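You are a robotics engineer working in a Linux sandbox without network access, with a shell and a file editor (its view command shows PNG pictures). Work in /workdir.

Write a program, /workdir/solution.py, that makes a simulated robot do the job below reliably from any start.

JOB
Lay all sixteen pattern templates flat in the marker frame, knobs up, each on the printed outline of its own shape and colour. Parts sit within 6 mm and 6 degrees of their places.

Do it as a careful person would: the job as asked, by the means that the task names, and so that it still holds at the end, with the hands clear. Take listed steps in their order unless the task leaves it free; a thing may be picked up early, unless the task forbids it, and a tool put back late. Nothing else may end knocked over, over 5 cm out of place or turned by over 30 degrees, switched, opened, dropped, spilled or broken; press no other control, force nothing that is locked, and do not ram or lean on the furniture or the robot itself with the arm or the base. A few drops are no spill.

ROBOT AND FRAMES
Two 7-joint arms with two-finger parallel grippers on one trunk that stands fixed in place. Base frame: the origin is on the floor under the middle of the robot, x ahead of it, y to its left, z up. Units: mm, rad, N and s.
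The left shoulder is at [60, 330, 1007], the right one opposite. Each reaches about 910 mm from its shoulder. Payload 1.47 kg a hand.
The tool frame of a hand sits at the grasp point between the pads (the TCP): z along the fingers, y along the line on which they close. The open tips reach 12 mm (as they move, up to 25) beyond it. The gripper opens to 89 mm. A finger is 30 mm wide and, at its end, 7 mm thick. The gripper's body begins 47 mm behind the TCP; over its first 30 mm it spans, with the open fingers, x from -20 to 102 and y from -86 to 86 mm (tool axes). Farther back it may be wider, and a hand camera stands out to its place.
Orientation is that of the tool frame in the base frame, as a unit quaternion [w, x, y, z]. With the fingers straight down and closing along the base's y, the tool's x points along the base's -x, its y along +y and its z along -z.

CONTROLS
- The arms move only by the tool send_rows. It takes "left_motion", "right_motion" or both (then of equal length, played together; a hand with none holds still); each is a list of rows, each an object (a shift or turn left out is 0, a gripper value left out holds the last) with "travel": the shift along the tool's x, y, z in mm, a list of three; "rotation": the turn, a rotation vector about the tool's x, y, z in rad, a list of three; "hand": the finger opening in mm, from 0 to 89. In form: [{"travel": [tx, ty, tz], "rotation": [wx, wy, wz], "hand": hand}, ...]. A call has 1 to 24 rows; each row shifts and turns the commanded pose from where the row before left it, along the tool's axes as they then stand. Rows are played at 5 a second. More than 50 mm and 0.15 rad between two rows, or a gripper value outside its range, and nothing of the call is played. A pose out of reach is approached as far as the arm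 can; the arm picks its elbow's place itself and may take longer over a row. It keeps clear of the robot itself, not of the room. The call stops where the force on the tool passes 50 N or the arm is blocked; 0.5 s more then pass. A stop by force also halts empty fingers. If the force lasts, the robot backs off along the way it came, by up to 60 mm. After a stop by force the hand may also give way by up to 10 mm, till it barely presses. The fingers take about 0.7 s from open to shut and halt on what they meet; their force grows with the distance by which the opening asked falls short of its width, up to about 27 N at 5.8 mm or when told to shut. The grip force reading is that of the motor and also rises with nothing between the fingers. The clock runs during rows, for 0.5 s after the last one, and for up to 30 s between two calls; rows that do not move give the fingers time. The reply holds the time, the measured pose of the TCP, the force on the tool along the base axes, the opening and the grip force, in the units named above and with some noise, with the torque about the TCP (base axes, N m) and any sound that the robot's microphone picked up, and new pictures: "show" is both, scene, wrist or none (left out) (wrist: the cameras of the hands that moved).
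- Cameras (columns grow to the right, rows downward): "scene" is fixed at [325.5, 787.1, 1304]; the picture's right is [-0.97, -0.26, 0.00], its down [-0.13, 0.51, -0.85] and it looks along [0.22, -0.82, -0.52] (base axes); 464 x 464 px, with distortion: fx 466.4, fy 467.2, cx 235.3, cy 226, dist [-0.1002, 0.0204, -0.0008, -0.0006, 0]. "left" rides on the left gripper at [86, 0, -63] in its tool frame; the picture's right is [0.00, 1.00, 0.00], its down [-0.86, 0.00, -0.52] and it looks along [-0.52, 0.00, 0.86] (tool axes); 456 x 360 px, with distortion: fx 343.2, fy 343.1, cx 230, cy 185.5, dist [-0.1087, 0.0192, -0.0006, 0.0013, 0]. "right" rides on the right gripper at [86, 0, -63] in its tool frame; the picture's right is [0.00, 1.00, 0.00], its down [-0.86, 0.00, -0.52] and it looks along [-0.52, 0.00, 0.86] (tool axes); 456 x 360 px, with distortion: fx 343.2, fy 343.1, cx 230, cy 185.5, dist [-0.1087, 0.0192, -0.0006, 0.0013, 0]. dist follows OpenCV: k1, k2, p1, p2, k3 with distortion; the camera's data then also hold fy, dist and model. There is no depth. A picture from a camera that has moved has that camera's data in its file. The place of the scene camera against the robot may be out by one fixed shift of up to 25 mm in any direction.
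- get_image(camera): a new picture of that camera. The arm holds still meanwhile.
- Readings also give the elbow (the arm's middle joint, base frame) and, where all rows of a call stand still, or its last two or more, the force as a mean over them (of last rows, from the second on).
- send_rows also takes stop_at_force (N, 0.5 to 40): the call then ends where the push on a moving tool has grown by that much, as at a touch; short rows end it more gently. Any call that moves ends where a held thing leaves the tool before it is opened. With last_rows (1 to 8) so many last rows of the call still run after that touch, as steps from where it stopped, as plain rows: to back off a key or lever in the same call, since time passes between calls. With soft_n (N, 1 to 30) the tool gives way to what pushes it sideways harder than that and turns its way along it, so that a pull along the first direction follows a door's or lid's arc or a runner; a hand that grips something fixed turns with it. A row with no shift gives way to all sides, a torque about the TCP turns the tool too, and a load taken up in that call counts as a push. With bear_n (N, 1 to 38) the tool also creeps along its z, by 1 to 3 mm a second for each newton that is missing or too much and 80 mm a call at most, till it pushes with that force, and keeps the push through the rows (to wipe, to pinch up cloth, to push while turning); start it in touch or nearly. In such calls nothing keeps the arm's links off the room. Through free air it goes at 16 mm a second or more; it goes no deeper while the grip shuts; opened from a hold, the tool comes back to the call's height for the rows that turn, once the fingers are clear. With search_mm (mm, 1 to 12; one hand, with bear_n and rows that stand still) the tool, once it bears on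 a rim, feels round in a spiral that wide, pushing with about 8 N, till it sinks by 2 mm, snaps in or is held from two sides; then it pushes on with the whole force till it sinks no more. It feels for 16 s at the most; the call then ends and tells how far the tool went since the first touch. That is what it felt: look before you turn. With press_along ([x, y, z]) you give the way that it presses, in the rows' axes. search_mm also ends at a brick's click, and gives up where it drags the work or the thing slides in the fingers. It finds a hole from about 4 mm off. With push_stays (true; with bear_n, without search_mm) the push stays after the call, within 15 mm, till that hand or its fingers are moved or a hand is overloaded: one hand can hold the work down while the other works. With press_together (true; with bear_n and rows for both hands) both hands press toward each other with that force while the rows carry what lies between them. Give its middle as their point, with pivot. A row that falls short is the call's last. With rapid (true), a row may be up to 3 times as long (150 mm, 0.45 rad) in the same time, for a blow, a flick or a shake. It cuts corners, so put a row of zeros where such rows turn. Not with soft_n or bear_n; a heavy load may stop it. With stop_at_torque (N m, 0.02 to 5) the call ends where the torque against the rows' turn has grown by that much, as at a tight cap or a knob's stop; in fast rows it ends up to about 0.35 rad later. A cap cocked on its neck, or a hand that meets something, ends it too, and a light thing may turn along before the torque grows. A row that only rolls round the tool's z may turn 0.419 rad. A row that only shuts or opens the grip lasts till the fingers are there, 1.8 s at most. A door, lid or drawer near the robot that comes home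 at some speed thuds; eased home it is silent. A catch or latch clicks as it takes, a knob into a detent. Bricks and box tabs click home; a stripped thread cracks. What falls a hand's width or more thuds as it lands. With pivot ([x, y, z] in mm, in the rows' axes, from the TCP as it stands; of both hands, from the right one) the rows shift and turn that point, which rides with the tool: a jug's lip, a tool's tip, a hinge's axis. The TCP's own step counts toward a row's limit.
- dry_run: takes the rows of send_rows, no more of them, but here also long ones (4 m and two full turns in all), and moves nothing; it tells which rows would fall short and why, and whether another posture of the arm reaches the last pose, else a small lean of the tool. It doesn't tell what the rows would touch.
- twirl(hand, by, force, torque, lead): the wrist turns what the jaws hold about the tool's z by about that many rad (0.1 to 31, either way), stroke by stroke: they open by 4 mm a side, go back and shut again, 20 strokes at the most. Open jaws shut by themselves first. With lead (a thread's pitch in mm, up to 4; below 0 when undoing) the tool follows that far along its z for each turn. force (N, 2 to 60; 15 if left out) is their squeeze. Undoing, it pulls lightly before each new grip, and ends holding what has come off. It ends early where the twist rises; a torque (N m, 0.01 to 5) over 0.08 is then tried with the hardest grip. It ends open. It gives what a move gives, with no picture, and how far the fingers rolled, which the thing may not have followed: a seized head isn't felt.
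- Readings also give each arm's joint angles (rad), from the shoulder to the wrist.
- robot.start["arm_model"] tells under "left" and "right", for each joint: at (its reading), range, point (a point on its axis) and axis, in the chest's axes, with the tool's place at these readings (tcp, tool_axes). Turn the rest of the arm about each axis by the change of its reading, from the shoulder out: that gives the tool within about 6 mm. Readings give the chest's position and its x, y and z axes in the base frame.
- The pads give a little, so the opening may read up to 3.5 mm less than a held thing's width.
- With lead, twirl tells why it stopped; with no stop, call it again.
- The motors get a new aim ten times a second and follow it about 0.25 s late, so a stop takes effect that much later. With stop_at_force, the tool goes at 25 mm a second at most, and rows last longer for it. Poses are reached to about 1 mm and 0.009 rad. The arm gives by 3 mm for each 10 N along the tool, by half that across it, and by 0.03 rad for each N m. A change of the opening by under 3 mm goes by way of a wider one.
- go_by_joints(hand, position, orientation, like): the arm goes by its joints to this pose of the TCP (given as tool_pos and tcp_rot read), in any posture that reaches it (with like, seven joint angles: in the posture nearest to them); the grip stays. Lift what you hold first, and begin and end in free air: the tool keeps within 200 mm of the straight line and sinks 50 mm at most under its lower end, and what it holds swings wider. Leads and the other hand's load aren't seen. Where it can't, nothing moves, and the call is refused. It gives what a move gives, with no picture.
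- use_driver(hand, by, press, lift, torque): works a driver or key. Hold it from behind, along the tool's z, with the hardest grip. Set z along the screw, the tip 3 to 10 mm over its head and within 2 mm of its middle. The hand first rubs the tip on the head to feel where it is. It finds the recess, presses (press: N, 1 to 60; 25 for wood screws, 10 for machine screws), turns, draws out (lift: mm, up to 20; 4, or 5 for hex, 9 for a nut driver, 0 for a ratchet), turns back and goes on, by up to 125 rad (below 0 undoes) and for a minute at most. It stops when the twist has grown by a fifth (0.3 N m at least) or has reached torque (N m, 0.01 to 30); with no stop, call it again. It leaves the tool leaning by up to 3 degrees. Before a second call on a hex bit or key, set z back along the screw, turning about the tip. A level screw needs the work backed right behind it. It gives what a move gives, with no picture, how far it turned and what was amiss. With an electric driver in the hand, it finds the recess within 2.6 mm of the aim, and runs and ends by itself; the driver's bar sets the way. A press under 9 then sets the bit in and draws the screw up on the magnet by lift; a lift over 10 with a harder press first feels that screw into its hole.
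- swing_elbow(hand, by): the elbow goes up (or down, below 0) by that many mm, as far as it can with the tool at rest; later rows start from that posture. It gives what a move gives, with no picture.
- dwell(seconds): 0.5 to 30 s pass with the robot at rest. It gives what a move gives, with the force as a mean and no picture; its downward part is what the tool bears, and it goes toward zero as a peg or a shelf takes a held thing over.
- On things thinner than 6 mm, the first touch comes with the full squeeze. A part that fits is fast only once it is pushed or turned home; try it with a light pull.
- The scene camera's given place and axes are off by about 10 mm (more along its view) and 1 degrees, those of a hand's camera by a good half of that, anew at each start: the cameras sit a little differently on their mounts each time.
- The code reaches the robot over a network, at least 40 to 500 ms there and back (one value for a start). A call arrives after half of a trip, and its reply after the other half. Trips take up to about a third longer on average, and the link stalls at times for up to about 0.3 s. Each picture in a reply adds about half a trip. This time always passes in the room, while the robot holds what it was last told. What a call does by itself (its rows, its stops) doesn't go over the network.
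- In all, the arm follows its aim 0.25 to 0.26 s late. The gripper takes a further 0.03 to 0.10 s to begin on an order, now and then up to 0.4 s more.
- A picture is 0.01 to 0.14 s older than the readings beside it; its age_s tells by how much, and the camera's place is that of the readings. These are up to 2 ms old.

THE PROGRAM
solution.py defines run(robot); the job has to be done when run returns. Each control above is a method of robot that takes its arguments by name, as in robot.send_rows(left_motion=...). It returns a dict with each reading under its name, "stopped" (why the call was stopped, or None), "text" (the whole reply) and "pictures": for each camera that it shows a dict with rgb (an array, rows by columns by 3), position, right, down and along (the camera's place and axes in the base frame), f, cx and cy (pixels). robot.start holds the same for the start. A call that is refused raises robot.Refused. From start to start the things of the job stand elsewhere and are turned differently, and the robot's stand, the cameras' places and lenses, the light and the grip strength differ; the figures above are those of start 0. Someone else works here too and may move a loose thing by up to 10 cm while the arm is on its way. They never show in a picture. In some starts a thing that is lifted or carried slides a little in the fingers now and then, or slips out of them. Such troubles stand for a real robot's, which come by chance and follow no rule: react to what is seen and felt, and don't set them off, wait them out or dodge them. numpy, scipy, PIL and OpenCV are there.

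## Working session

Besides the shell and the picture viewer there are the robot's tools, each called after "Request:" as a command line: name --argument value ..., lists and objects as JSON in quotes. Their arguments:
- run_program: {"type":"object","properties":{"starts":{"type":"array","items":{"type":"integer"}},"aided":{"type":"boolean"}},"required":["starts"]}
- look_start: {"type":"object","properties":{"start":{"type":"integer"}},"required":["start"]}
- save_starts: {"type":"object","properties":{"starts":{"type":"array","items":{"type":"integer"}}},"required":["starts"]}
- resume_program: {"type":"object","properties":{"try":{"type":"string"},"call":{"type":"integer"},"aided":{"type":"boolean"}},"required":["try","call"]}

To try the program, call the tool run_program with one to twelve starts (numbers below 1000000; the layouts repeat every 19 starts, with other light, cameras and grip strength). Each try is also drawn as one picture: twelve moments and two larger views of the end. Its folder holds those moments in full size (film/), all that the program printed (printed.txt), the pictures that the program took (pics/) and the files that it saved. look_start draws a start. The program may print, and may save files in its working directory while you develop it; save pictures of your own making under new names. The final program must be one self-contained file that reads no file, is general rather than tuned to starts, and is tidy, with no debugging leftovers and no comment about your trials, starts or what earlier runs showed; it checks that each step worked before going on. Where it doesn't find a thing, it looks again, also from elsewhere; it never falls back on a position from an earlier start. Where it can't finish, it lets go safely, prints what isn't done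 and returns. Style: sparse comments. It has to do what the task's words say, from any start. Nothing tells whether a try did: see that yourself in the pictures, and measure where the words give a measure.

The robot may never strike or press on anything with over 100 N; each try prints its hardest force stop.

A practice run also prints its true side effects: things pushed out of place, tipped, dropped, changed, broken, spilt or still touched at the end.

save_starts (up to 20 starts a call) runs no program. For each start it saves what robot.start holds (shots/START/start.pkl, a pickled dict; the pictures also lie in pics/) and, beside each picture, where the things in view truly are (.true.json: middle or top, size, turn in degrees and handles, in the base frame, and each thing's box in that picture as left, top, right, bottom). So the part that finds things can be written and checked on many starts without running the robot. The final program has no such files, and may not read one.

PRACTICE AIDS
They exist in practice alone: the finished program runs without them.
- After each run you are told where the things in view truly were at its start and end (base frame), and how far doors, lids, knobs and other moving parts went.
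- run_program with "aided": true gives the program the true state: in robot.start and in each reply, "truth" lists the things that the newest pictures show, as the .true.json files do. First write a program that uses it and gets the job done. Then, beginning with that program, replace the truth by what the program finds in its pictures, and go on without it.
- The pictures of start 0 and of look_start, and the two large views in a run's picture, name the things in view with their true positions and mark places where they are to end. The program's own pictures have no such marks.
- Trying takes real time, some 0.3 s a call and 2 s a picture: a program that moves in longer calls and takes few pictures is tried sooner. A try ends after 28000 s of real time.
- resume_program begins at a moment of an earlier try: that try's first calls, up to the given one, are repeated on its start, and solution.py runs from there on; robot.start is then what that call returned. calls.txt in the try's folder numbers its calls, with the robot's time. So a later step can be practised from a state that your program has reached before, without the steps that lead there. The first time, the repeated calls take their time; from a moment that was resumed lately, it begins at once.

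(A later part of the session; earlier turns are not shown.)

View /workdir/v/m_left_0.png

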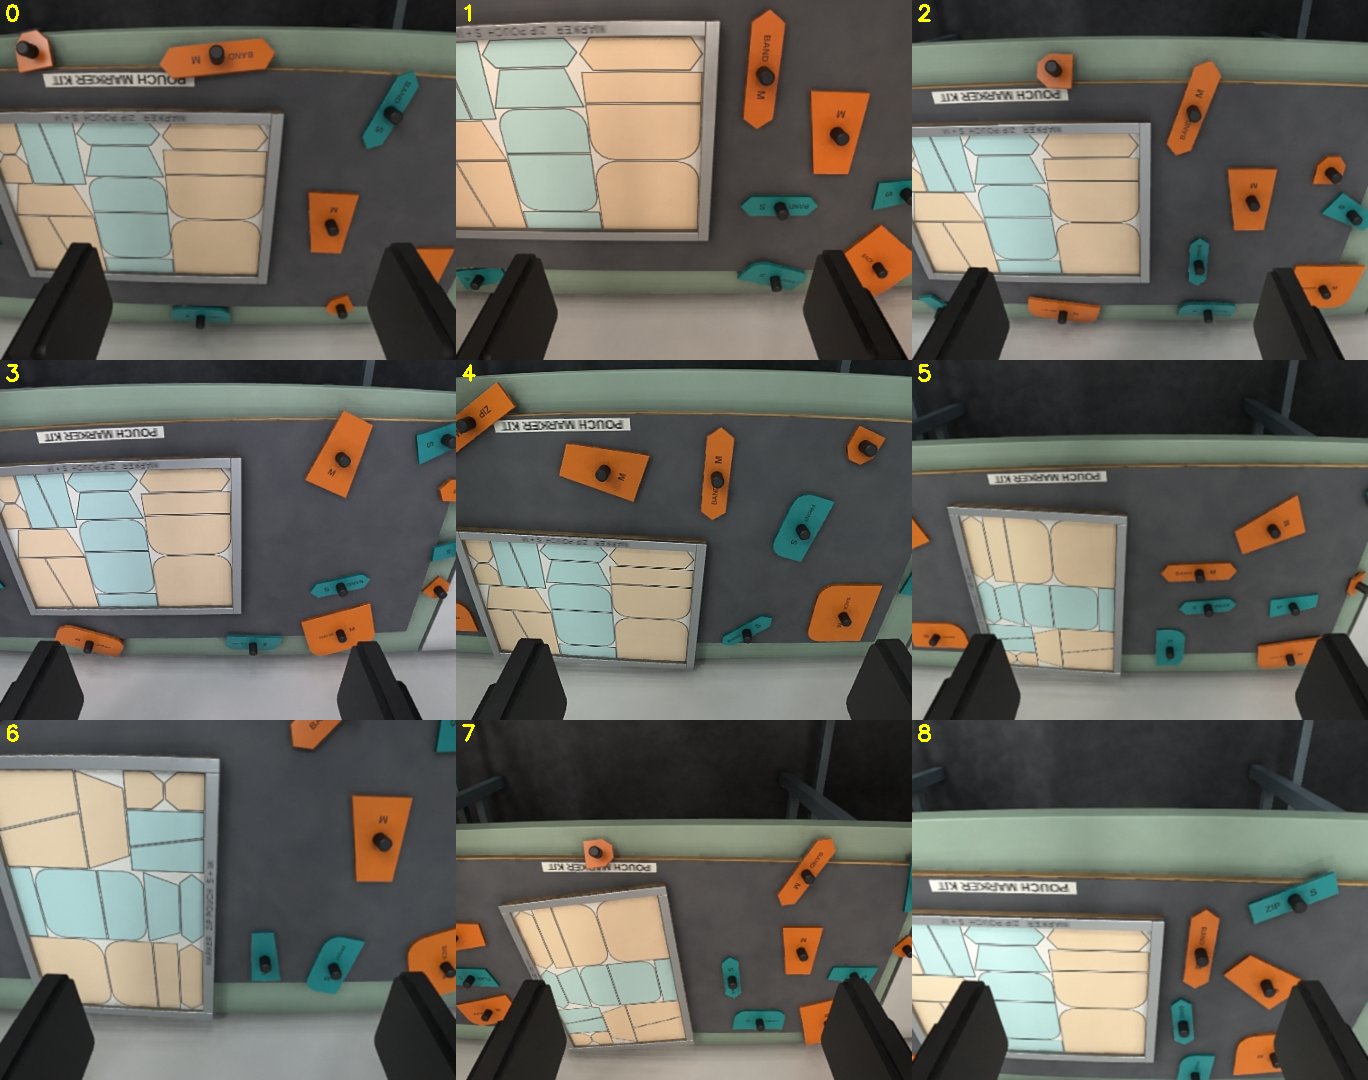

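View /workdir/v/m_left_9.png

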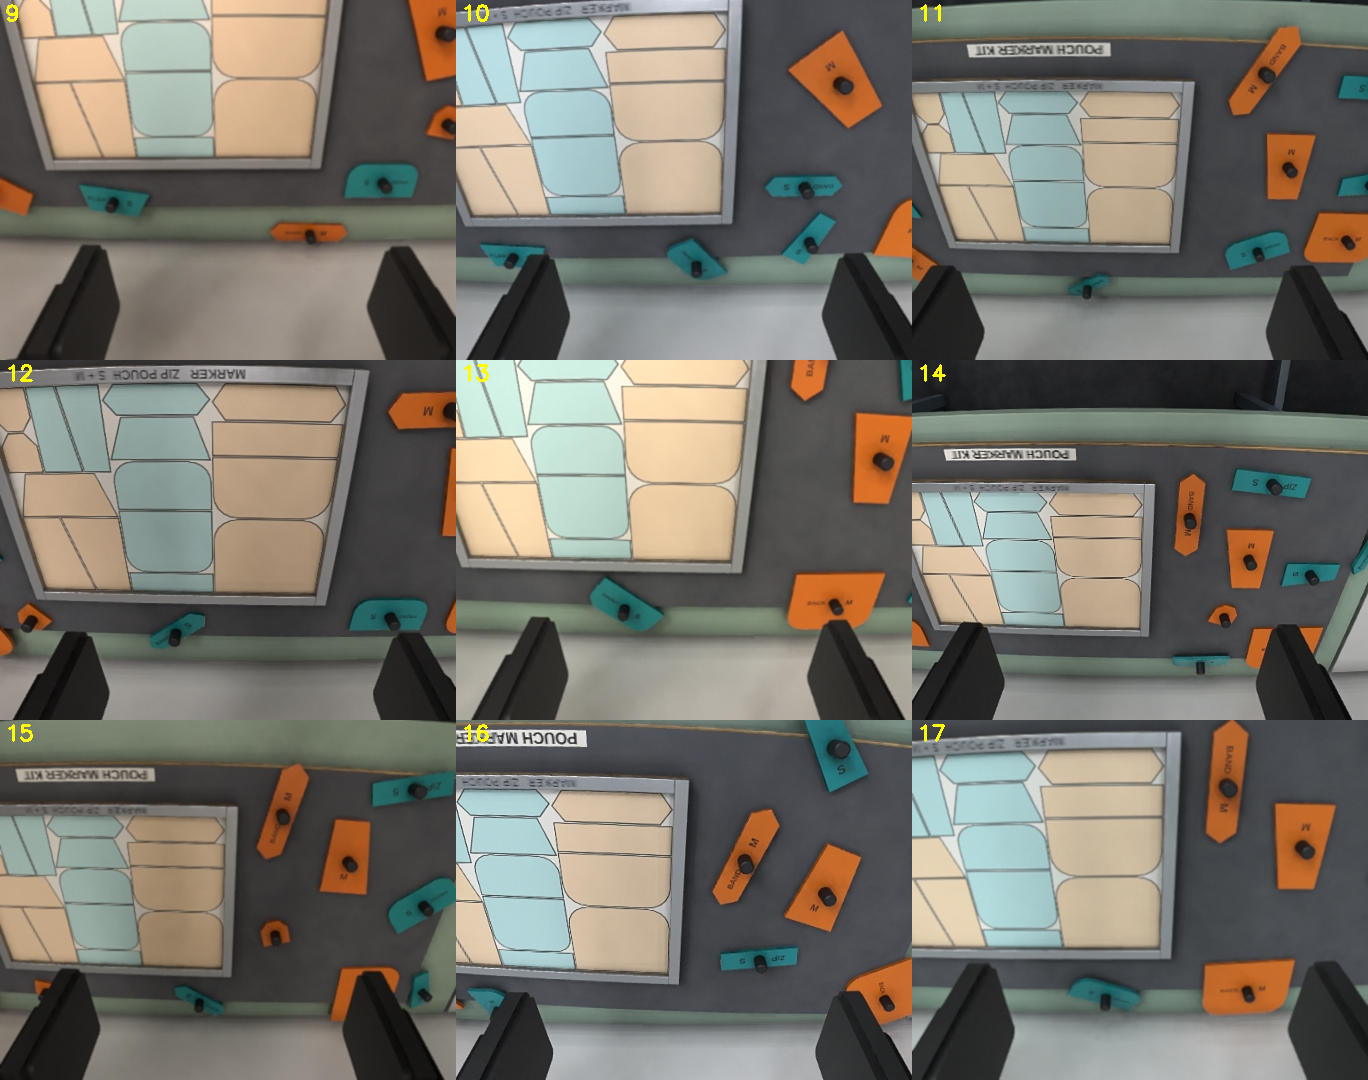

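View /workdir/v/m_scene_0.png

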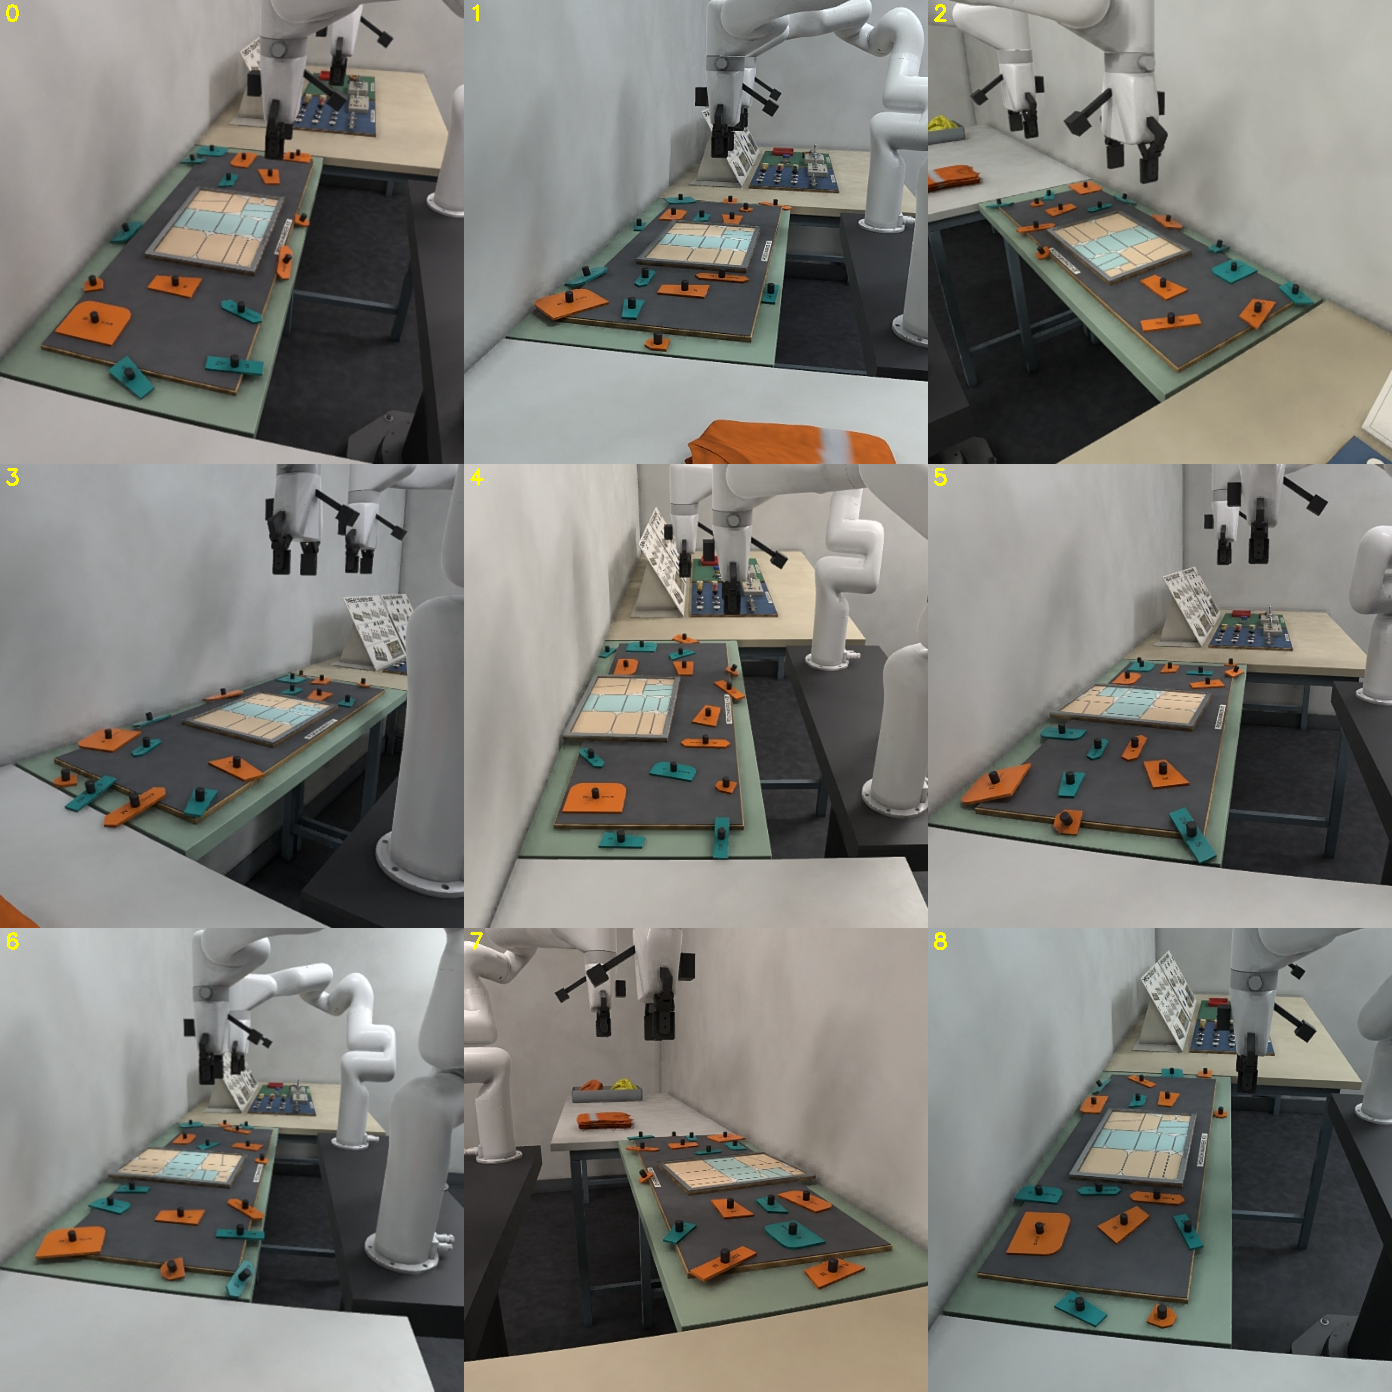

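```bash
cd /workdir; python3 -c "
import json,pickle,collections
for i in range(19):
    th={}
    for c in ['scene','left','right']:
        d=json.load(open(f'shots/{i}/pics/000_{c}.true.json'))
        for t in d['things']: th[(t['name'],tuple(t['centre']))]=t
    s=pickle.load(open(f'shots/{i}/start.pkl','rb'))
    print('---',i,len(th),s['left_tool_pos'],s['right_tool_pos'],s['chest position'],s['chest axes'][0])
    print('; '.join(f\"{t['name'].replace(' template','').replace('orange','o').replace('teal','t')} {int(t['centre'][0])},{int(t['centre'][1])},{int(t['centre'][2])} y{int(t['yaw'])}\"+(f\" T{t['tilt']}\" if t['tilt'] else '') for t in th.values()))
    ks=set()
    for t in th.values(): ks|=set(t.keys())
print(ks, d.keys())
"
```

```text
--- 0 16 [459.9, 52.3, 1015.9] [382.9, -260.2, 1067.2] [-0.1, -0.0, 1007.0] [1.0, 0.0004, 0.0]
marker frame 604,-65,758 y-91; o back 728,298,763 y-1; o front 646,-453,763 y86; o zip facing 505,-495,763 y176; o band 436,36,759 y-85 T27; t zip facing 468,333,763 y-173; t back 759,-493,763 y-179; t front 812,2,757 y-93 T16; t flap 651,-304,763 y-91; t band 489,208,763 y-21; o gusset 631,163,763 y-94; o gusset 550,-352,763 y13; o flap 494,-553,751 y0; t gusset 795,-411,760 y66 T13; t gusset 616,397,758 y56 T16; o tab 783,206,763 y28
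--- 1 16 [449.7, 109.5, 1002.4] [461.6, -315.7, 1007.4] [0.0, -0.0, 1007.0] [1.0, 0.0004, 0.0]
marker frame 504,-22,758 y-91; o back 682,364,763 y51; o front 634,-269,763 y-91; o zip facing 362,-497,751 y-34; o band 435,185,763 y-1; t zip facing 335,217,751 y-93; t back 652,-445,763 y-151; t front 700,230,761 y-114 T15; t flap 552,-260,763 y-91; t band 582,219,763 y-91; o gusset 496,261,763 y-91; o gusset 474,-256,763 y-1; o flap 507,-513,751 y93; t gusset 711,-174,751 y8; t gusset 569,367,763 y5; o tab 498,460,751 y92
--- 2 16 [462.9, -5.5, 1039.9] [486.7, -429.9, 1042.3] [-0.0, -0.1, 1007.1] [1.0, 0.0004, 0.0]
marker frame 614,-154,758 y-90; o back 757,271,763 y88; o front 811,-125,760 y76 T14; o zip facing 522,-497,763 y-26; o band 485,53,763 y163; t zip facing 461,300,760 y132 T13; t back 755,-434,763 y-180; t front 807,101,760 y-95 T20; t flap 787,-579,763 y-109; t band 701,77,763 y2; o gusset 600,128,763 y-90; o gusset 589,-389,763 y0; o flap 676,-571,763 y-161; t gusset 812,-326,760 y104 T14; t gusset 623,271,763 y-32; o tab 556,224,763 y-90
--- 3 16 [368.8, 131.5, 1086.4] [394.9, -241.8, 1097.0] [-0.2, -0.0, 1007.1] [1.0, 0.0004, 0.0]
marker frame 511,-5,758 y-89; o back 675,321,763 y110; o front 699,-87,763 y-117 T13; o zip facing 441,-466,760 y118 T10; o band 432,461,759 y85 T9; t zip facing 519,475,758 y-80 T8; t back 644,-377,763 y-89; t front 705,182,759 y85 T18; t flap 569,-242,763 y-89; t band 580,304,763 y-75; o gusset 390,277,763 y67; o gusset 491,-240,763 y1; o flap 558,-414,763 y-81; t gusset 395,-232,763 y-177; t gusset 367,400,763 y20; o tab 598,469,751 y148
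--- 4 16 [373.0, 119.3, 1069.0] [474.4, -351.2, 1017.2] [-0.1, -0.0, 1007.0] [1.0, 0.0004, 0.0]
marker frame 615,-32,758 y-93; o back 632,340,763 y0; o front 644,-271,763 y-90; o zip facing 359,-122,763 y-61; o band 423,145,763 y177; t zip facing 399,449,758 y-94 T9; t back 613,-423,763 y-4; t front 488,251,763 y-17; t flap 493,-362,763 y38; t band 664,201,763 y128; o gusset 410,19,763 y158; o gusset 484,-259,763 y0; o flap 486,-514,751 y134; t gusset 723,-410,751 y-20; t gusset 570,451,751 y80; o tab 387,305,763 y70
--- 5 16 [390.5, 30.4, 1097.7] [483.7, -436.0, 1077.2] [-0.1, 0.1, 1007.1] [1.0, 0.0004, 0.0]
marker frame 660,-125,758 y-4; o back 786,279,763 y102 T13; o front 740,-338,763 y-89; o zip facing 444,-462,762 y-106 T22; o band 600,103,763 y92; t zip facing 456,350,762 y127 T17; t back 732,-469,763 y-89; t front 761,68,763 y180; t flap 764,-556,751 y173; t band 666,122,763 y-85; o gusset 524,190,763 y-156; o gusset 516,-324,763 y-69; o flap 642,-465,763 y-89; t gusset 547,-434,763 y-89; t gusset 667,258,763 y8; o tab 630,356,759 y94 T32
--- 6 16 [442.4, 136.3, 1019.7] [443.5, -260.8, 994.0] [0.1, 0.0, 1006.9] [1.0, 0.0004, 0.0]
marker frame 560,0,758 y177; o back 647,405,763 y20; o front 624,-251,763 y-91; o zip facing 463,-388,763 y-26; o band 355,227,763 y137; t zip facing 351,330,763 y4; t back 657,-445,763 y-150; t front 645,259,763 y-14; t flap 532,-189,763 y61; t band 329,450,756 y76 T37; o gusset 483,278,763 y-91; o gusset 403,-207,763 y-107; o flap 528,-493,757 y-71 T8; t gusset 442,-507,751 y-156; t gusset 630,177,763 y91; o tab 445,450,758 y114 T25
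--- 7 16 [366.6, 137.4, 1089.7] [437.9, -247.5, 1077.1] [-0.1, -0.1, 1007.2] [1.0, 0.0004, 0.0]
marker frame 664,12,758 y7; o back 766,386,763 y-162; o front 742,-215,763 y106; o zip facing 503,-411,763 y-152; o band 474,291,763 y-28; t zip facing 489,451,763 y-169; t back 640,-352,763 y-84; t front 756,261,763 y-91; t flap 659,-220,763 y-91; t band 656,206,763 y-171; o gusset 604,301,763 y-91; o gusset 581,-215,763 y-1; o flap 652,-456,751 y-164; t gusset 457,-295,763 y140; t gusset 650,400,763 y169; o tab 610,485,751 y145
--- 8 16 [457.8, 68.5, 986.9] [420.0, -329.7, 1022.7] [0.1, -0.0, 1007.1] [1.0, 0.0004, 0.0]
marker frame 678,-73,758 y-91; o back 798,259,763 y-85; o front 844,-276,763 y91; o zip facing 740,-456,763 y140; o band 610,134,763 y-1; t zip facing 543,223,763 y115; t back 656,-561,751 y-83; t front 841,149,763 y-2; t flap 724,-312,763 y-91; t band 726,123,763 y8; o gusset 652,217,763 y138; o gusset 650,-331,763 y-9; o flap 549,-559,757 y88 T8; t gusset 863,-407,759 y-23 T30; t gusset 685,405,751 y60; o tab 564,400,751 y-107
--- 9 16 [512.2, 81.7, 1043.1] [410.5, -213.7, 1039.9] [-0.1, -0.1, 1007.3] [1.0, 0.0004, 0.0]
marker frame 499,18,758 y-89; o back 652,479,761 y153 T10; o front 647,-393,763 y-80; o zip facing 480,-345,763 y-9; o band 727,188,751 y89; t zip facing 341,263,763 y103; t back 412,-476,757 y67 T7; t front 636,265,763 y-89; t flap 670,-69,763 y81; t band 367,406,763 y-66; o gusset 466,284,763 y-76; o gusset 662,-229,763 y-32; o flap 544,-473,757 y67 T8; t gusset 368,-226,763 y18; t gusset 544,452,763 y14; o tab 557,324,763 y-99
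--- 10 16 [515.2, 91.7, 1015.8] [389.6, -250.0, 1096.7] [-0.1, 0.1, 1007.1] [1.0, 0.0004, 0.0]
marker frame 553,-25,758 y-89; o back 689,388,763 y-97; o front 722,-302,763 y160; o zip facing 441,-375,763 y173; o band 541,411,763 y-173; t zip facing 424,387,763 y-55; t back 702,-426,763 y27; t front 740,98,762 y33 T15; t flap 729,-140,763 y87; t band 623,218,763 y-89; o gusset 513,233,763 y-52; o gusset 489,-261,763 y95; o flap 561,-489,751 y180; t gusset 605,-367,763 y10; t gusset 701,241,763 y60; o tab 393,252,763 y161
--- 11 16 [380.7, 91.8, 1064.4] [371.5, -276.1, 1096.7] [0.1, -0.1, 1007.0] [1.0, 0.0004, 0.0]
marker frame 506,-12,758 y-91; o back 614,388,763 y87; o front 654,-260,763 y40; o zip facing 364,-262,763 y4; o band 384,226,763 y-30; t zip facing 397,360,763 y-91; t back 649,-425,763 y-149; t front 630,261,763 y-68; t flap 554,-251,763 y-91; t band 711,13,758 y-51 T14; o gusset 498,270,763 y-91; o gusset 476,-247,763 y-1; o flap 510,-438,763 y-111; t gusset 349,-346,763 y58; t gusset 519,390,763 y-177; o tab 437,455,756 y146 T17
--- 12 16 [459.6, 52.9, 991.7] [513.8, -327.6, 991.1] [-0.0, 0.1, 1006.8] [1.0, 0.0, 0.0]
marker frame 504,-9,758 y-91; o back 626,354,763 y-1; o front 675,-281,763 y-162; o zip facing 434,-505,751 y-111; o band 417,233,763 y-86; t zip facing 383,409,763 y-93; t back 668,-388,763 y158; t front 647,234,763 y-91; t flap 552,-248,763 y-91; t band 674,-19,763 y128; o gusset 495,273,763 y-91; o gusset 474,-244,763 y-1; o flap 397,-251,763 y91; t gusset 391,-399,763 y65; t gusset 466,437,762 y-65 T22; o tab 596,454,756 y133 T18
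--- 13 16 [486.4, 89.5, 1006.6] [407.6, -219.2, 1033.9] [0.1, 0.0, 1006.9] [1.0, 0.0004, 0.0]
marker frame 501,-9,758 y-90; o back 670,275,763 y91; o front 497,-371,763 y-169; o zip facing 369,-340,763 y-87; o band 382,195,763 y179; t zip facing 386,283,763 y-160; t back 619,-446,763 y-169; t front 681,15,763 y49; t flap 715,-348,751 y-86; t band 462,429,763 y-115; o gusset 489,273,763 y-90; o gusset 473,-244,763 y0; o flap 413,-491,757 y-81 T9; t gusset 493,-489,751 y-174; t gusset 637,394,763 y-111; o tab 332,417,759 y159 T23
--- 14 16 [439.3, 145.4, 1056.5] [407.5, -219.4, 1029.8] [-0.0, 0.1, 1007.0] [1.0, 0.0004, 0.0]
marker frame 603,1,758 y-91; o back 760,373,763 y90; o front 734,-245,763 y-91; o zip facing 614,-464,751 y9; o band 532,207,763 y-1; t zip facing 488,298,763 y-96; t back 759,-378,763 y29; t front 794,246,762 y94 T27; t flap 652,-237,763 y-91; t band 575,460,758 y161 T19; o gusset 593,283,763 y-91; o gusset 575,-253,763 y160; o flap 633,-369,763 y-91; t gusset 525,-366,763 y-144; t gusset 617,379,763 y-1; o tab 688,270,763 y-111
--- 15 16 [447.5, 117.6, 1048.3] [457.3, -393.2, 1001.9] [-0.0, -0.0, 1006.9] [1.0, 0.0, 0.0]
marker frame 567,-36,758 y-91; o back 734,325,763 y-179; o front 728,-291,763 y178; o zip facing 393,-319,760 y-85 T30; o band 462,176,763 y165; t zip facing 431,315,763 y-79; t back 738,-467,763 y-71; t front 573,366,763 y-53; t flap 613,-275,763 y-91; t band 744,77,763 y-127; o gusset 513,262,763 y86; o gusset 578,-518,758 y-72 T8; o flap 509,-299,763 y67; t gusset 397,-472,763 y136; t gusset 728,419,758 y105 T16; o tab 618,180,763 y-76
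--- 16 16 [434.2, 160.5, 1002.0] [418.8, -197.0, 1066.4] [0.1, -0.0, 1007.0] [1.0, 0.0004, 0.0]
marker frame 515,-4,758 y-93; o back 681,422,763 y26; o front 693,-210,762 y-76 T15; o zip facing 469,-460,761 y92 T10; o band 484,218,763 y158; t zip facing 609,247,763 y-85; t back 643,-362,763 y89; t front 703,-93,762 y-176 T13; t flap 492,-269,763 y-15; t band 362,416,756 y93 T41; o gusset 518,310,763 y70; o gusset 378,-466,759 y19 T9; o flap 530,-375,763 y-93; t gusset 352,-352,763 y-128; t gusset 376,288,763 y118; o tab 471,415,763 y-87
--- 17 16 [447.9, 116.1, 1006.6] [383.7, -258.8, 1055.1] [0.0, -0.1, 1007.1] [1.0, 0.0004, 0.0]
marker frame 508,-17,758 y-90; o back 685,245,763 y93; o front 642,-262,763 y-90; o zip facing 529,-361,763 y154; o band 435,188,763 y0; t zip facing 371,442,751 y-169; t back 658,-400,763 y-66; t front 696,67,762 y-118 T16; t flap 560,-255,763 y-90; t band 459,401,763 y-83; o gusset 495,265,763 y-90; o gusset 473,-259,763 y20; o flap 389,-332,763 y-98; t gusset 449,-496,751 y-66; t gusset 526,396,763 y160; o tab 388,341,763 y36
--- 18 16 [455.2, 83.5, 1028.3] [360.6, -290.2, 1097.5] [-0.1, -0.0, 1006.8] [1.0, 0.0004, 0.0]
marker frame 661,-69,758 y4; o back 825,302,763 y74; o front 836,-337,763 y-176; o zip facing 596,-595,751 y4; o band 585,88,763 y0; t zip facing 562,312,763 y-180; t back 621,-488,763 y-129; t front 845,112,763 y179 T15; t flap 666,-361,763 y-4; t band 732,125,763 y-90; o gusset 596,153,763 y-95; o gusset 867,-508,758 y-177 T14; o flap 525,-299,763 y-138; t gusset 730,-249,763 y-113; t gusset 663,330,762 y-71 T24; o tab 488,237,759 y-80 T27
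{'yaw', 'box', 'centre', 'tilt', 'foot_top_z', 'size', 'name'} dict_keys(['time_s', 'things'])
```

```bash
cd /workdir; python3 -c "
import pickle,cv2,numpy as np
def im(i,c): return pickle.load(open(f'shots/{i}/start.pkl','rb'))['pictures'][c]['rgb'][...,::-1]
a=cv2.resize(im(1,'scene')[0:200,200:400],None,fx=3.5,fy=3.5,interpolation=cv2.INTER_CUBIC)
b=cv2.resize(im(2,'scene')[0:200,90:290],None,fx=3.5,fy=3.5,interpolation=cv2.INTER_CUBIC)
cv2.imwrite('v/a.png',np.hstack([a,b]))
cv2.imwrite('v/b.png',cv2.resize(im(12,'left'),None,fx=3,fy=3,interpolation=cv2.INTER_CUBIC))
"
```

```text
(no output)
```

View /workdir/v/a.png

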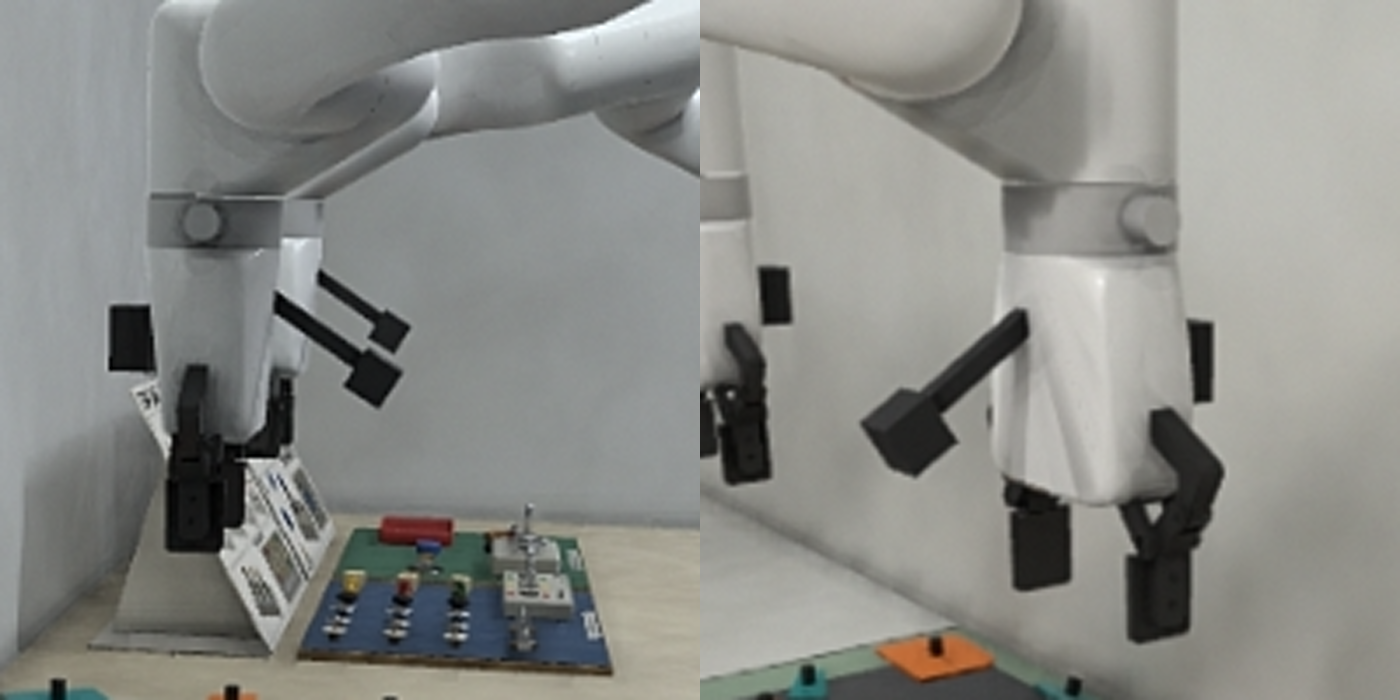

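View /workdir/v/b.png

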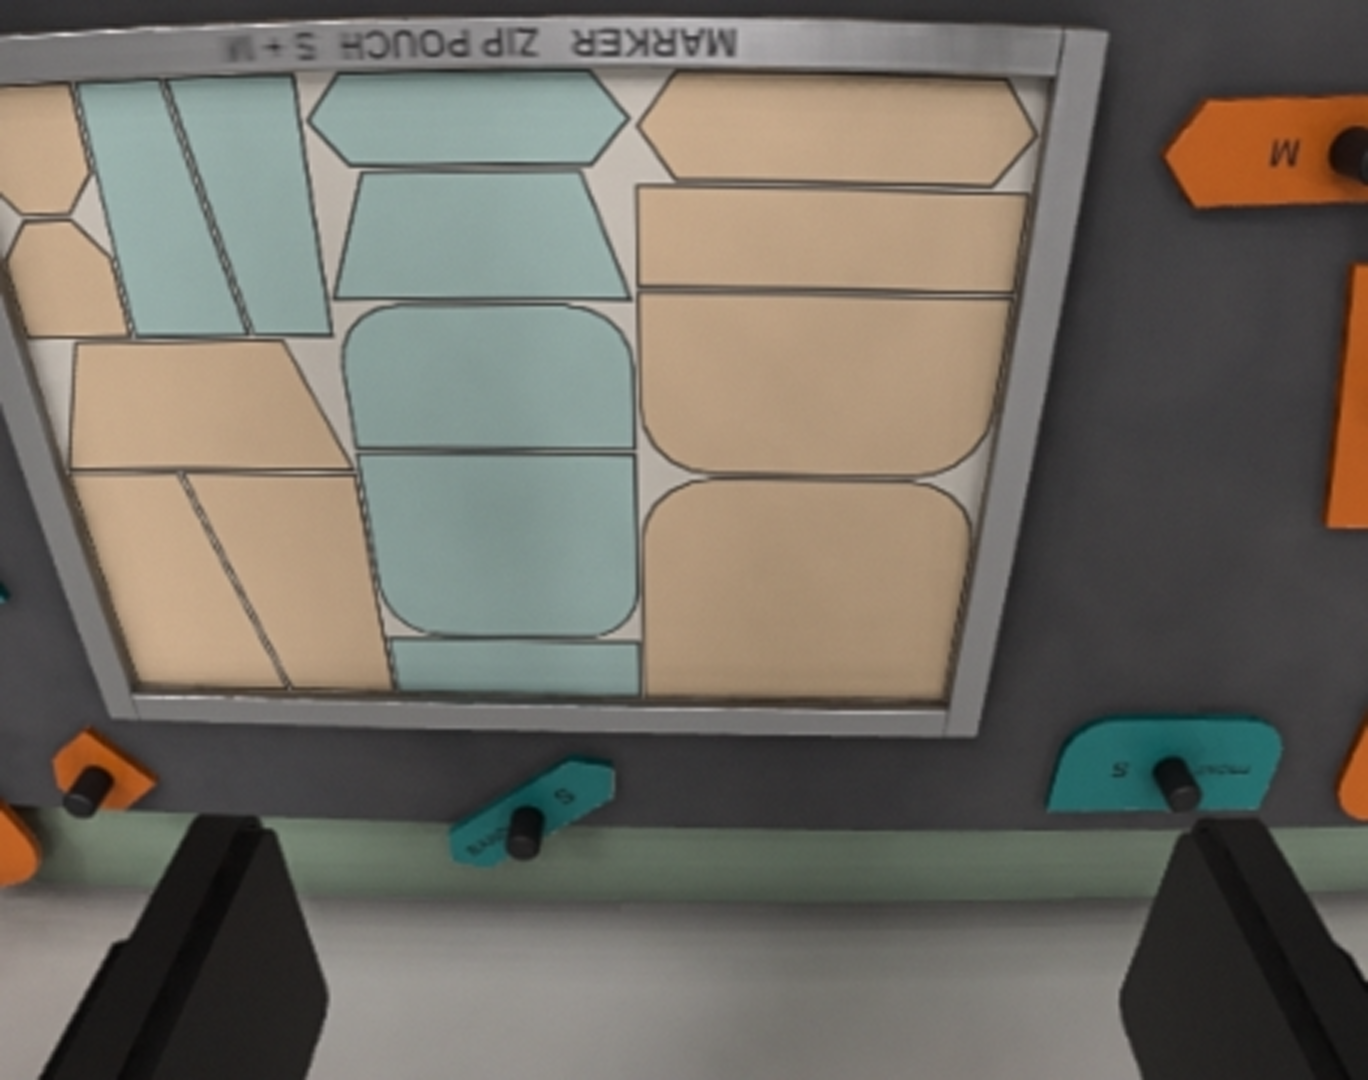

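```bash
cd /workdir; cat > base_explore.py <<'E'
import numpy as np, pickle, time
from scipy.spatial.transform import Rotation as Rot

def quatR(q): return Rot.from_quat([q[1],q[2],q[3],q[0]]).as_matrix()
def Rquat(R):
    x,y,z,w=Rot.from_matrix(R).as_quat(); return [float(w),float(x),float(y),float(z)]
def toolR(az,lean):
    c,s=np.cos(lean),np.sin(lean)
    R=np.array([[c,0,s],[0,-1,0],[s,0,-c]]).T
    R=np.column_stack([[c,0,s],[0,-1,0],[s,0,-c]])
    return Rot.from_rotvec([0,0,az]).as_matrix()@R
class Arm:
    def __init__(s,robot,h,log):
        s.r=robot;s.h=h;s.log=log;s.upd(robot.start);s.cp=s.p.copy();s.cR=s.R.copy()
    def upd(s,r):
        s.p=np.array(r[s.h+'_tool_pos'],float);s.R=quatR(r[s.h+'_tcp_rot']);s.last=r
    def move(s,p,R,hand=None,show=None,step=40,rstep=0.13,still=0,**kw):
        p=np.array(p,float)
        rv=Rot.from_matrix(s.cR.T@R).as_rotvec()
        n=max(1,int(np.ceil(max(np.linalg.norm(p-s.cp)/step,np.linalg.norm(rv)/rstep))))
        rows=[];Rc=s.cR
        for i in range(n):
            row={'travel':[float(v) for v in Rc.T@(p-s.cp)/n],'rotation':[float(v) for v in rv/n]}
            if hand is not None: row['hand']=hand
            rows.append(row);Rc=Rc@Rot.from_rotvec(rv/n).as_matrix()
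        rows+=[{'travel':[0,0,0]}]*still
        for k in range(0,len(rows),24):
            a=dict(kw)
            if show and k+24>=len(rows): a['show']=show
            r=s.r.send_rows(**{s.h+'_motion':rows[k:k+24]},**a)
            if r['stopped']: print('STOP',r['stopped']);break
        s.upd(r);s.cp=p;s.cR=R
        print(s.h,'t',r['t'],'err',np.round(s.p-p,2),np.round(Rot.from_matrix(s.R@R.T).as_rotvec(),4),'q',r[s.h+'_joint angles'],'F',r[s.h+'_wrist_force'],'gap',r[s.h+'_finger_gap'],r[s.h+'_gripper_force'])
        s.log.append(dict(hand=s.h,cp=p,cR=R,reply=r))
        return r
    def joints(s,p,R,like=None):
        kw={} if like is None else {'like':like}
        r=s.r.go_by_joints(hand=s.h,position=[float(v) for v in p],orientation=Rquat(R),**kw)
        s.upd(r);s.cp=np.array(p,float);s.cR=R
        print('J',s.h,'t',r['t'],'err',np.round(s.p-p,2),np.round(Rot.from_matrix(s.R@R.T).as_rotvec(),4),'q',r[s.h+'_joint angles'])
        s.log.append(dict(hand=s.h,cp=s.cp,cR=R,reply=r))
        return r
CAM=np.array([86,0,-63.])
ALONG=np.array([-0.5175,0,0.8556])
def view(target,dist,az,lean):
    R=toolR(np.radians(az),np.radians(lean))
    c=np.array(target,float)-R@ALONG*dist
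    return c-R@CAM,R
E
cat base_explore.py > solution.py; cat >> solution.py <<'E'
def run(robot):
    log=[]
    L=Arm(robot,'left',log);Rr=Arm(robot,'right',log)
    try:
        r=Rr.joints([380,-400,1000],toolR(0,0.5))
        print(r['text'])
        L.joints([380,200,1000],toolR(-0.3,0.5))
        r=L.move(L.cp,L.cR,show='wrist');print(r['text'])
        for i in range(3): L.move(L.cp,L.cR)
        for tgt,d,az,lean in [((504,-9,756),330,-30,31),((504,-9,756),280,0,31),((504,-9,756),280,-80,31),((504,-9,756),280,-40,10),((504,-9,756),280,-40,50),
             ((460,80,756),170,-10,31),((550,80,756),170,-10,31),((550,-10,756),170,-10,31),((460,-10,756),170,-10,31),((460,-100,756),170,-20,31),((550,-100,756),170,-20,31),
             ((504,-9,756),220,-90,15),((504,-9,756),220,30,20),((520,290,756),330,0,31),((520,380,756),330,0,31),((630,330,756),200,0,35),((495,273,756),160,0,31),((417,233,756),160,0,31),((400,420,756),180,0,31),((570,440,756),180,0,31)]:
            p,R=view(tgt,d,az,lean);L.move(p,R,show='wrist',still=2)
        L.move([400,330,1000],L.cR)
        for tgt,d,az,lean in [((504,-9,756),330,30,31),((504,-9,756),280,0,31),((504,-9,756),280,80,31),((504,-9,756),280,40,10),((504,-9,756),280,40,50),
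             ((520,-300,756),330,0,31),((520,-420,756),330,0,31),((660,-330,756),200,0,35),((510,-245,756),170,0,31),((397,-251,756),160,0,31),((410,-450,756),180,0,31)]:
            p,R=view(tgt,d,az,lean);Rr.move(p,R,show='wrist',still=2)
    finally:
        pickle.dump(dict(start=robot.start,log=log),open('log.pkl','wb'))
E
```

```text
(no output)
```

Request:
run_program --starts '[12]'

```text
start 12: the program ran to its end; ended at 84 s after 38 calls; force stops 2, the hardest at 67 N; side effects: none; picture: runs/003_start12/film.png
truly, at the start (base frame, mm): marker frame middle [504.0, -9.0, 758.0], turned -91.0 degrees; orange back template middle [626.0, 354.0, 763.0], turned -1.0 degrees; orange front template middle [675.0, -281.0, 763.0], turned -162.0 degrees; orange zip facing template middle [434.0, -505.0, 751.0], turned -111.0 degrees; orange band template middle [417.0, 233.0, 763.0], turned -86.0 degrees; teal zip facing template middle [383.0, 409.0, 763.0], turned -93.0 degrees; teal back template middle [668.0, -388.0, 763.0], turned 158.0 degrees; teal front template middle [647.0, 234.0, 763.0], turned -91.0 degrees; teal flap template middle [552.0, -248.0, 763.0], turned -91.0 degrees; teal band template middle [674.0, -19.0, 763.0], turned 128.0 degrees; orange gusset template middle [495.0, 273.0, 763.0], turned -91.0 degrees; orange gusset template middle [474.0, -244.0, 763.0], turned -1.0 degrees; orange flap template middle [397.0, -251.0, 763.0], turned 91.0 degrees; teal gusset template middle [391.0, -399.0, 763.0], turned 65.0 degrees; teal gusset template middle [466.0, 437.0, 762.0], turned -65.0 degrees; orange tab template middle [596.0, 454.0, 756.0], turned 133.0 degrees
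truly, at the end (base frame, mm): marker frame middle [502.0, -11.0, 758.0], turned -90.0 degrees; orange back template middle [626.0, 354.0, 763.0], turned -1.0 degrees; orange front template middle [675.0, -281.0, 763.0], turned -162.0 degrees; orange zip facing template middle [434.0, -505.0, 751.0], turned -111.0 degrees; orange band template middle [356.0, 258.0, 763.0], turned -59.0 degrees; teal zip facing template middle [383.0, 409.0, 763.0], turned -93.0 degrees; teal back template middle [668.0, -388.0, 763.0], turned 158.0 degrees; teal front template middle [647.0, 234.0, 763.0], turned -91.0 degrees; teal flap template middle [552.0, -248.0, 763.0], turned -91.0 degrees; teal band template middle [674.0, -19.0, 763.0], turned 128.0 degrees; orange gusset template middle [496.0, 256.0, 763.0], turned -73.0 degrees; orange gusset template middle [474.0, -244.0, 763.0], turned -1.0 degrees; orange flap template middle [397.0, -251.0, 763.0], turned 91.0 degrees; teal gusset template middle [391.0, -399.0, 763.0], turned 65.0 degrees; teal gusset template middle [466.0, 437.0, 762.0], turned -65.0 degrees; orange tab template middle [595.0, 454.0, 756.0], turned 133.0 degrees
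 its limit at 67 N (the readings are from after the stop); the commanded pose is now the measured one
left t 48.5 err [ 22.6  -18.2  -41.79] [-0.066  -0.2262  0.2906] q [-2.084, -0.496, 2.564, 2.82, 0.393, -0.709, 0.557] F [0.1, 0.4, 1.3] gap 88.9 0.1
left t 50.2 err [ 47.2  -32.   -42.39] [-0.0516 -0.2485  0.2991] q [-1.705, -0.517, 2.59, 2.848, 0.805, -0.651, 0.546] F [16.8, 14.5, 27.8] gap 89.3 1.4
left t 52.0 err [  21.54 -140.7   -70.29] [-0.0994 -0.2357  0.2982] q [-2.168, -0.538, 2.747, 3.094, 0.4, -1.047, 0.717] F [7.7, -6.1, 9.6] gap 86.5 0.1
left t 54.1 err [ -1.26 -80.7  -42.89] [-0.0883 -0.2248  0.3033] q [-2.515, -0.457, 2.459, 2.733, -0.148, -0.712, 0.597] F [-0.3, -0.4, -0.4] gap 88.7 0.0
left t 56.1 err [   1.2 -106.9  -62.5] [-0.0911 -0.2294  0.2985] q [-1.613, 0.309, 2.566, 2.716, 1.784, -0.853, -0.806] F [0.4, 0.2, -0.8] gap 88.7 0.1
right t 59.2 err [-1.69  0.55 -1.08] [-0.0021 -0.0002 -0.0014] q [0.843, -0.195, -0.197, 2.405, -0.26, 0.4, 0.326] F [0.1, -0.1, 0.0] gap 88.9 0.0
right t 61.4 err [ 0.75 -0.3  -0.98] [-0.0033  0.0026 -0.003 ] q [0.73, -0.016, 0.031, 2.288, -0.709, 0.579, 1.307] F [0.2, 0.7, -0.9] gap 88.9 0.1
right t 64.7 err [ 0.42 -0.06 -0.38] [ 0.0036 -0.0011  0.0024] q [0.826, 0.03, -0.384, 2.218, 0.737, 0.7, -1.484] F [0.6, 0.7, 0.3] gap 88.9 0.1
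right t 67.3 err [-0.35 -0.28 -0.51] [-0.0022  0.0011  0.0005] q [1.096, 0.283, -0.518, 1.854, 0.201, 0.876, -0.206] F [-0.3, -0.1, -0.5] gap 88.9 0.1
right t 69.7 err [ 1.31  0.21 -0.32] [-0.0023  0.0036  0.0042] q [1.265, -0.169, -0.724, 2.883, -0.094, -0.473, -0.099] F [0.1, 0.5, 0.5] gap 88.9 0.1
right t 72.2 err [-0.49  2.1  -2.28] [0.0019 0.0026 0.0005] q [-0.148, -0.524, 0.25, 2.679, 0.173, 0.44, -0.037] F [-0.3, -0.2, 0.3] gap 88.9 0.0
right t 74.0 err [-0.09  0.2  -0.88] [0.0019 0.0026 0.0005] q [-0.155, -0.471, -0.084, 2.639, 0.197, 0.457, -0.398] F [-0.4, 0.3, 0.0] gap 88.9 0.1
right t 76.3 err [-3.02  1.5   0.6 ] [-0.0057 -0.0004 -0.0018] q [0.079, 0.23, -0.019, 2.421, 0.298, -0.124, -0.246] F [0.0, 0.3, 0.1] gap 88.9 0.0
right t 78.5 err [-0.13  1.6  -1.19] [-0.0009  0.0007 -0.0044] q [1.368, 0.079, -0.846, 2.71, 1.157, -0.229, -0.656] F [0.5, 0.3, -0.2] gap 88.9 0.0
right t 80.7 err [-1.3  -0.7  -1.49] [ 0.0011  0.0026 -0.0039] q [1.852, -0.333, -1.07, 3.025, 1.339, -0.667, -0.684] F [1.1, -0.1, -0.6] gap 88.9 0.0
right t 83.5 err [ 0.34 -0.3  -1.89] [ 0.0011  0.0026 -0.0039] q [1.091, -0.998, -1.223, 2.847, 1.536, -0.796, -2.039] F [-0.1, 0.8, 0.0] gap 88.9 0.2
```

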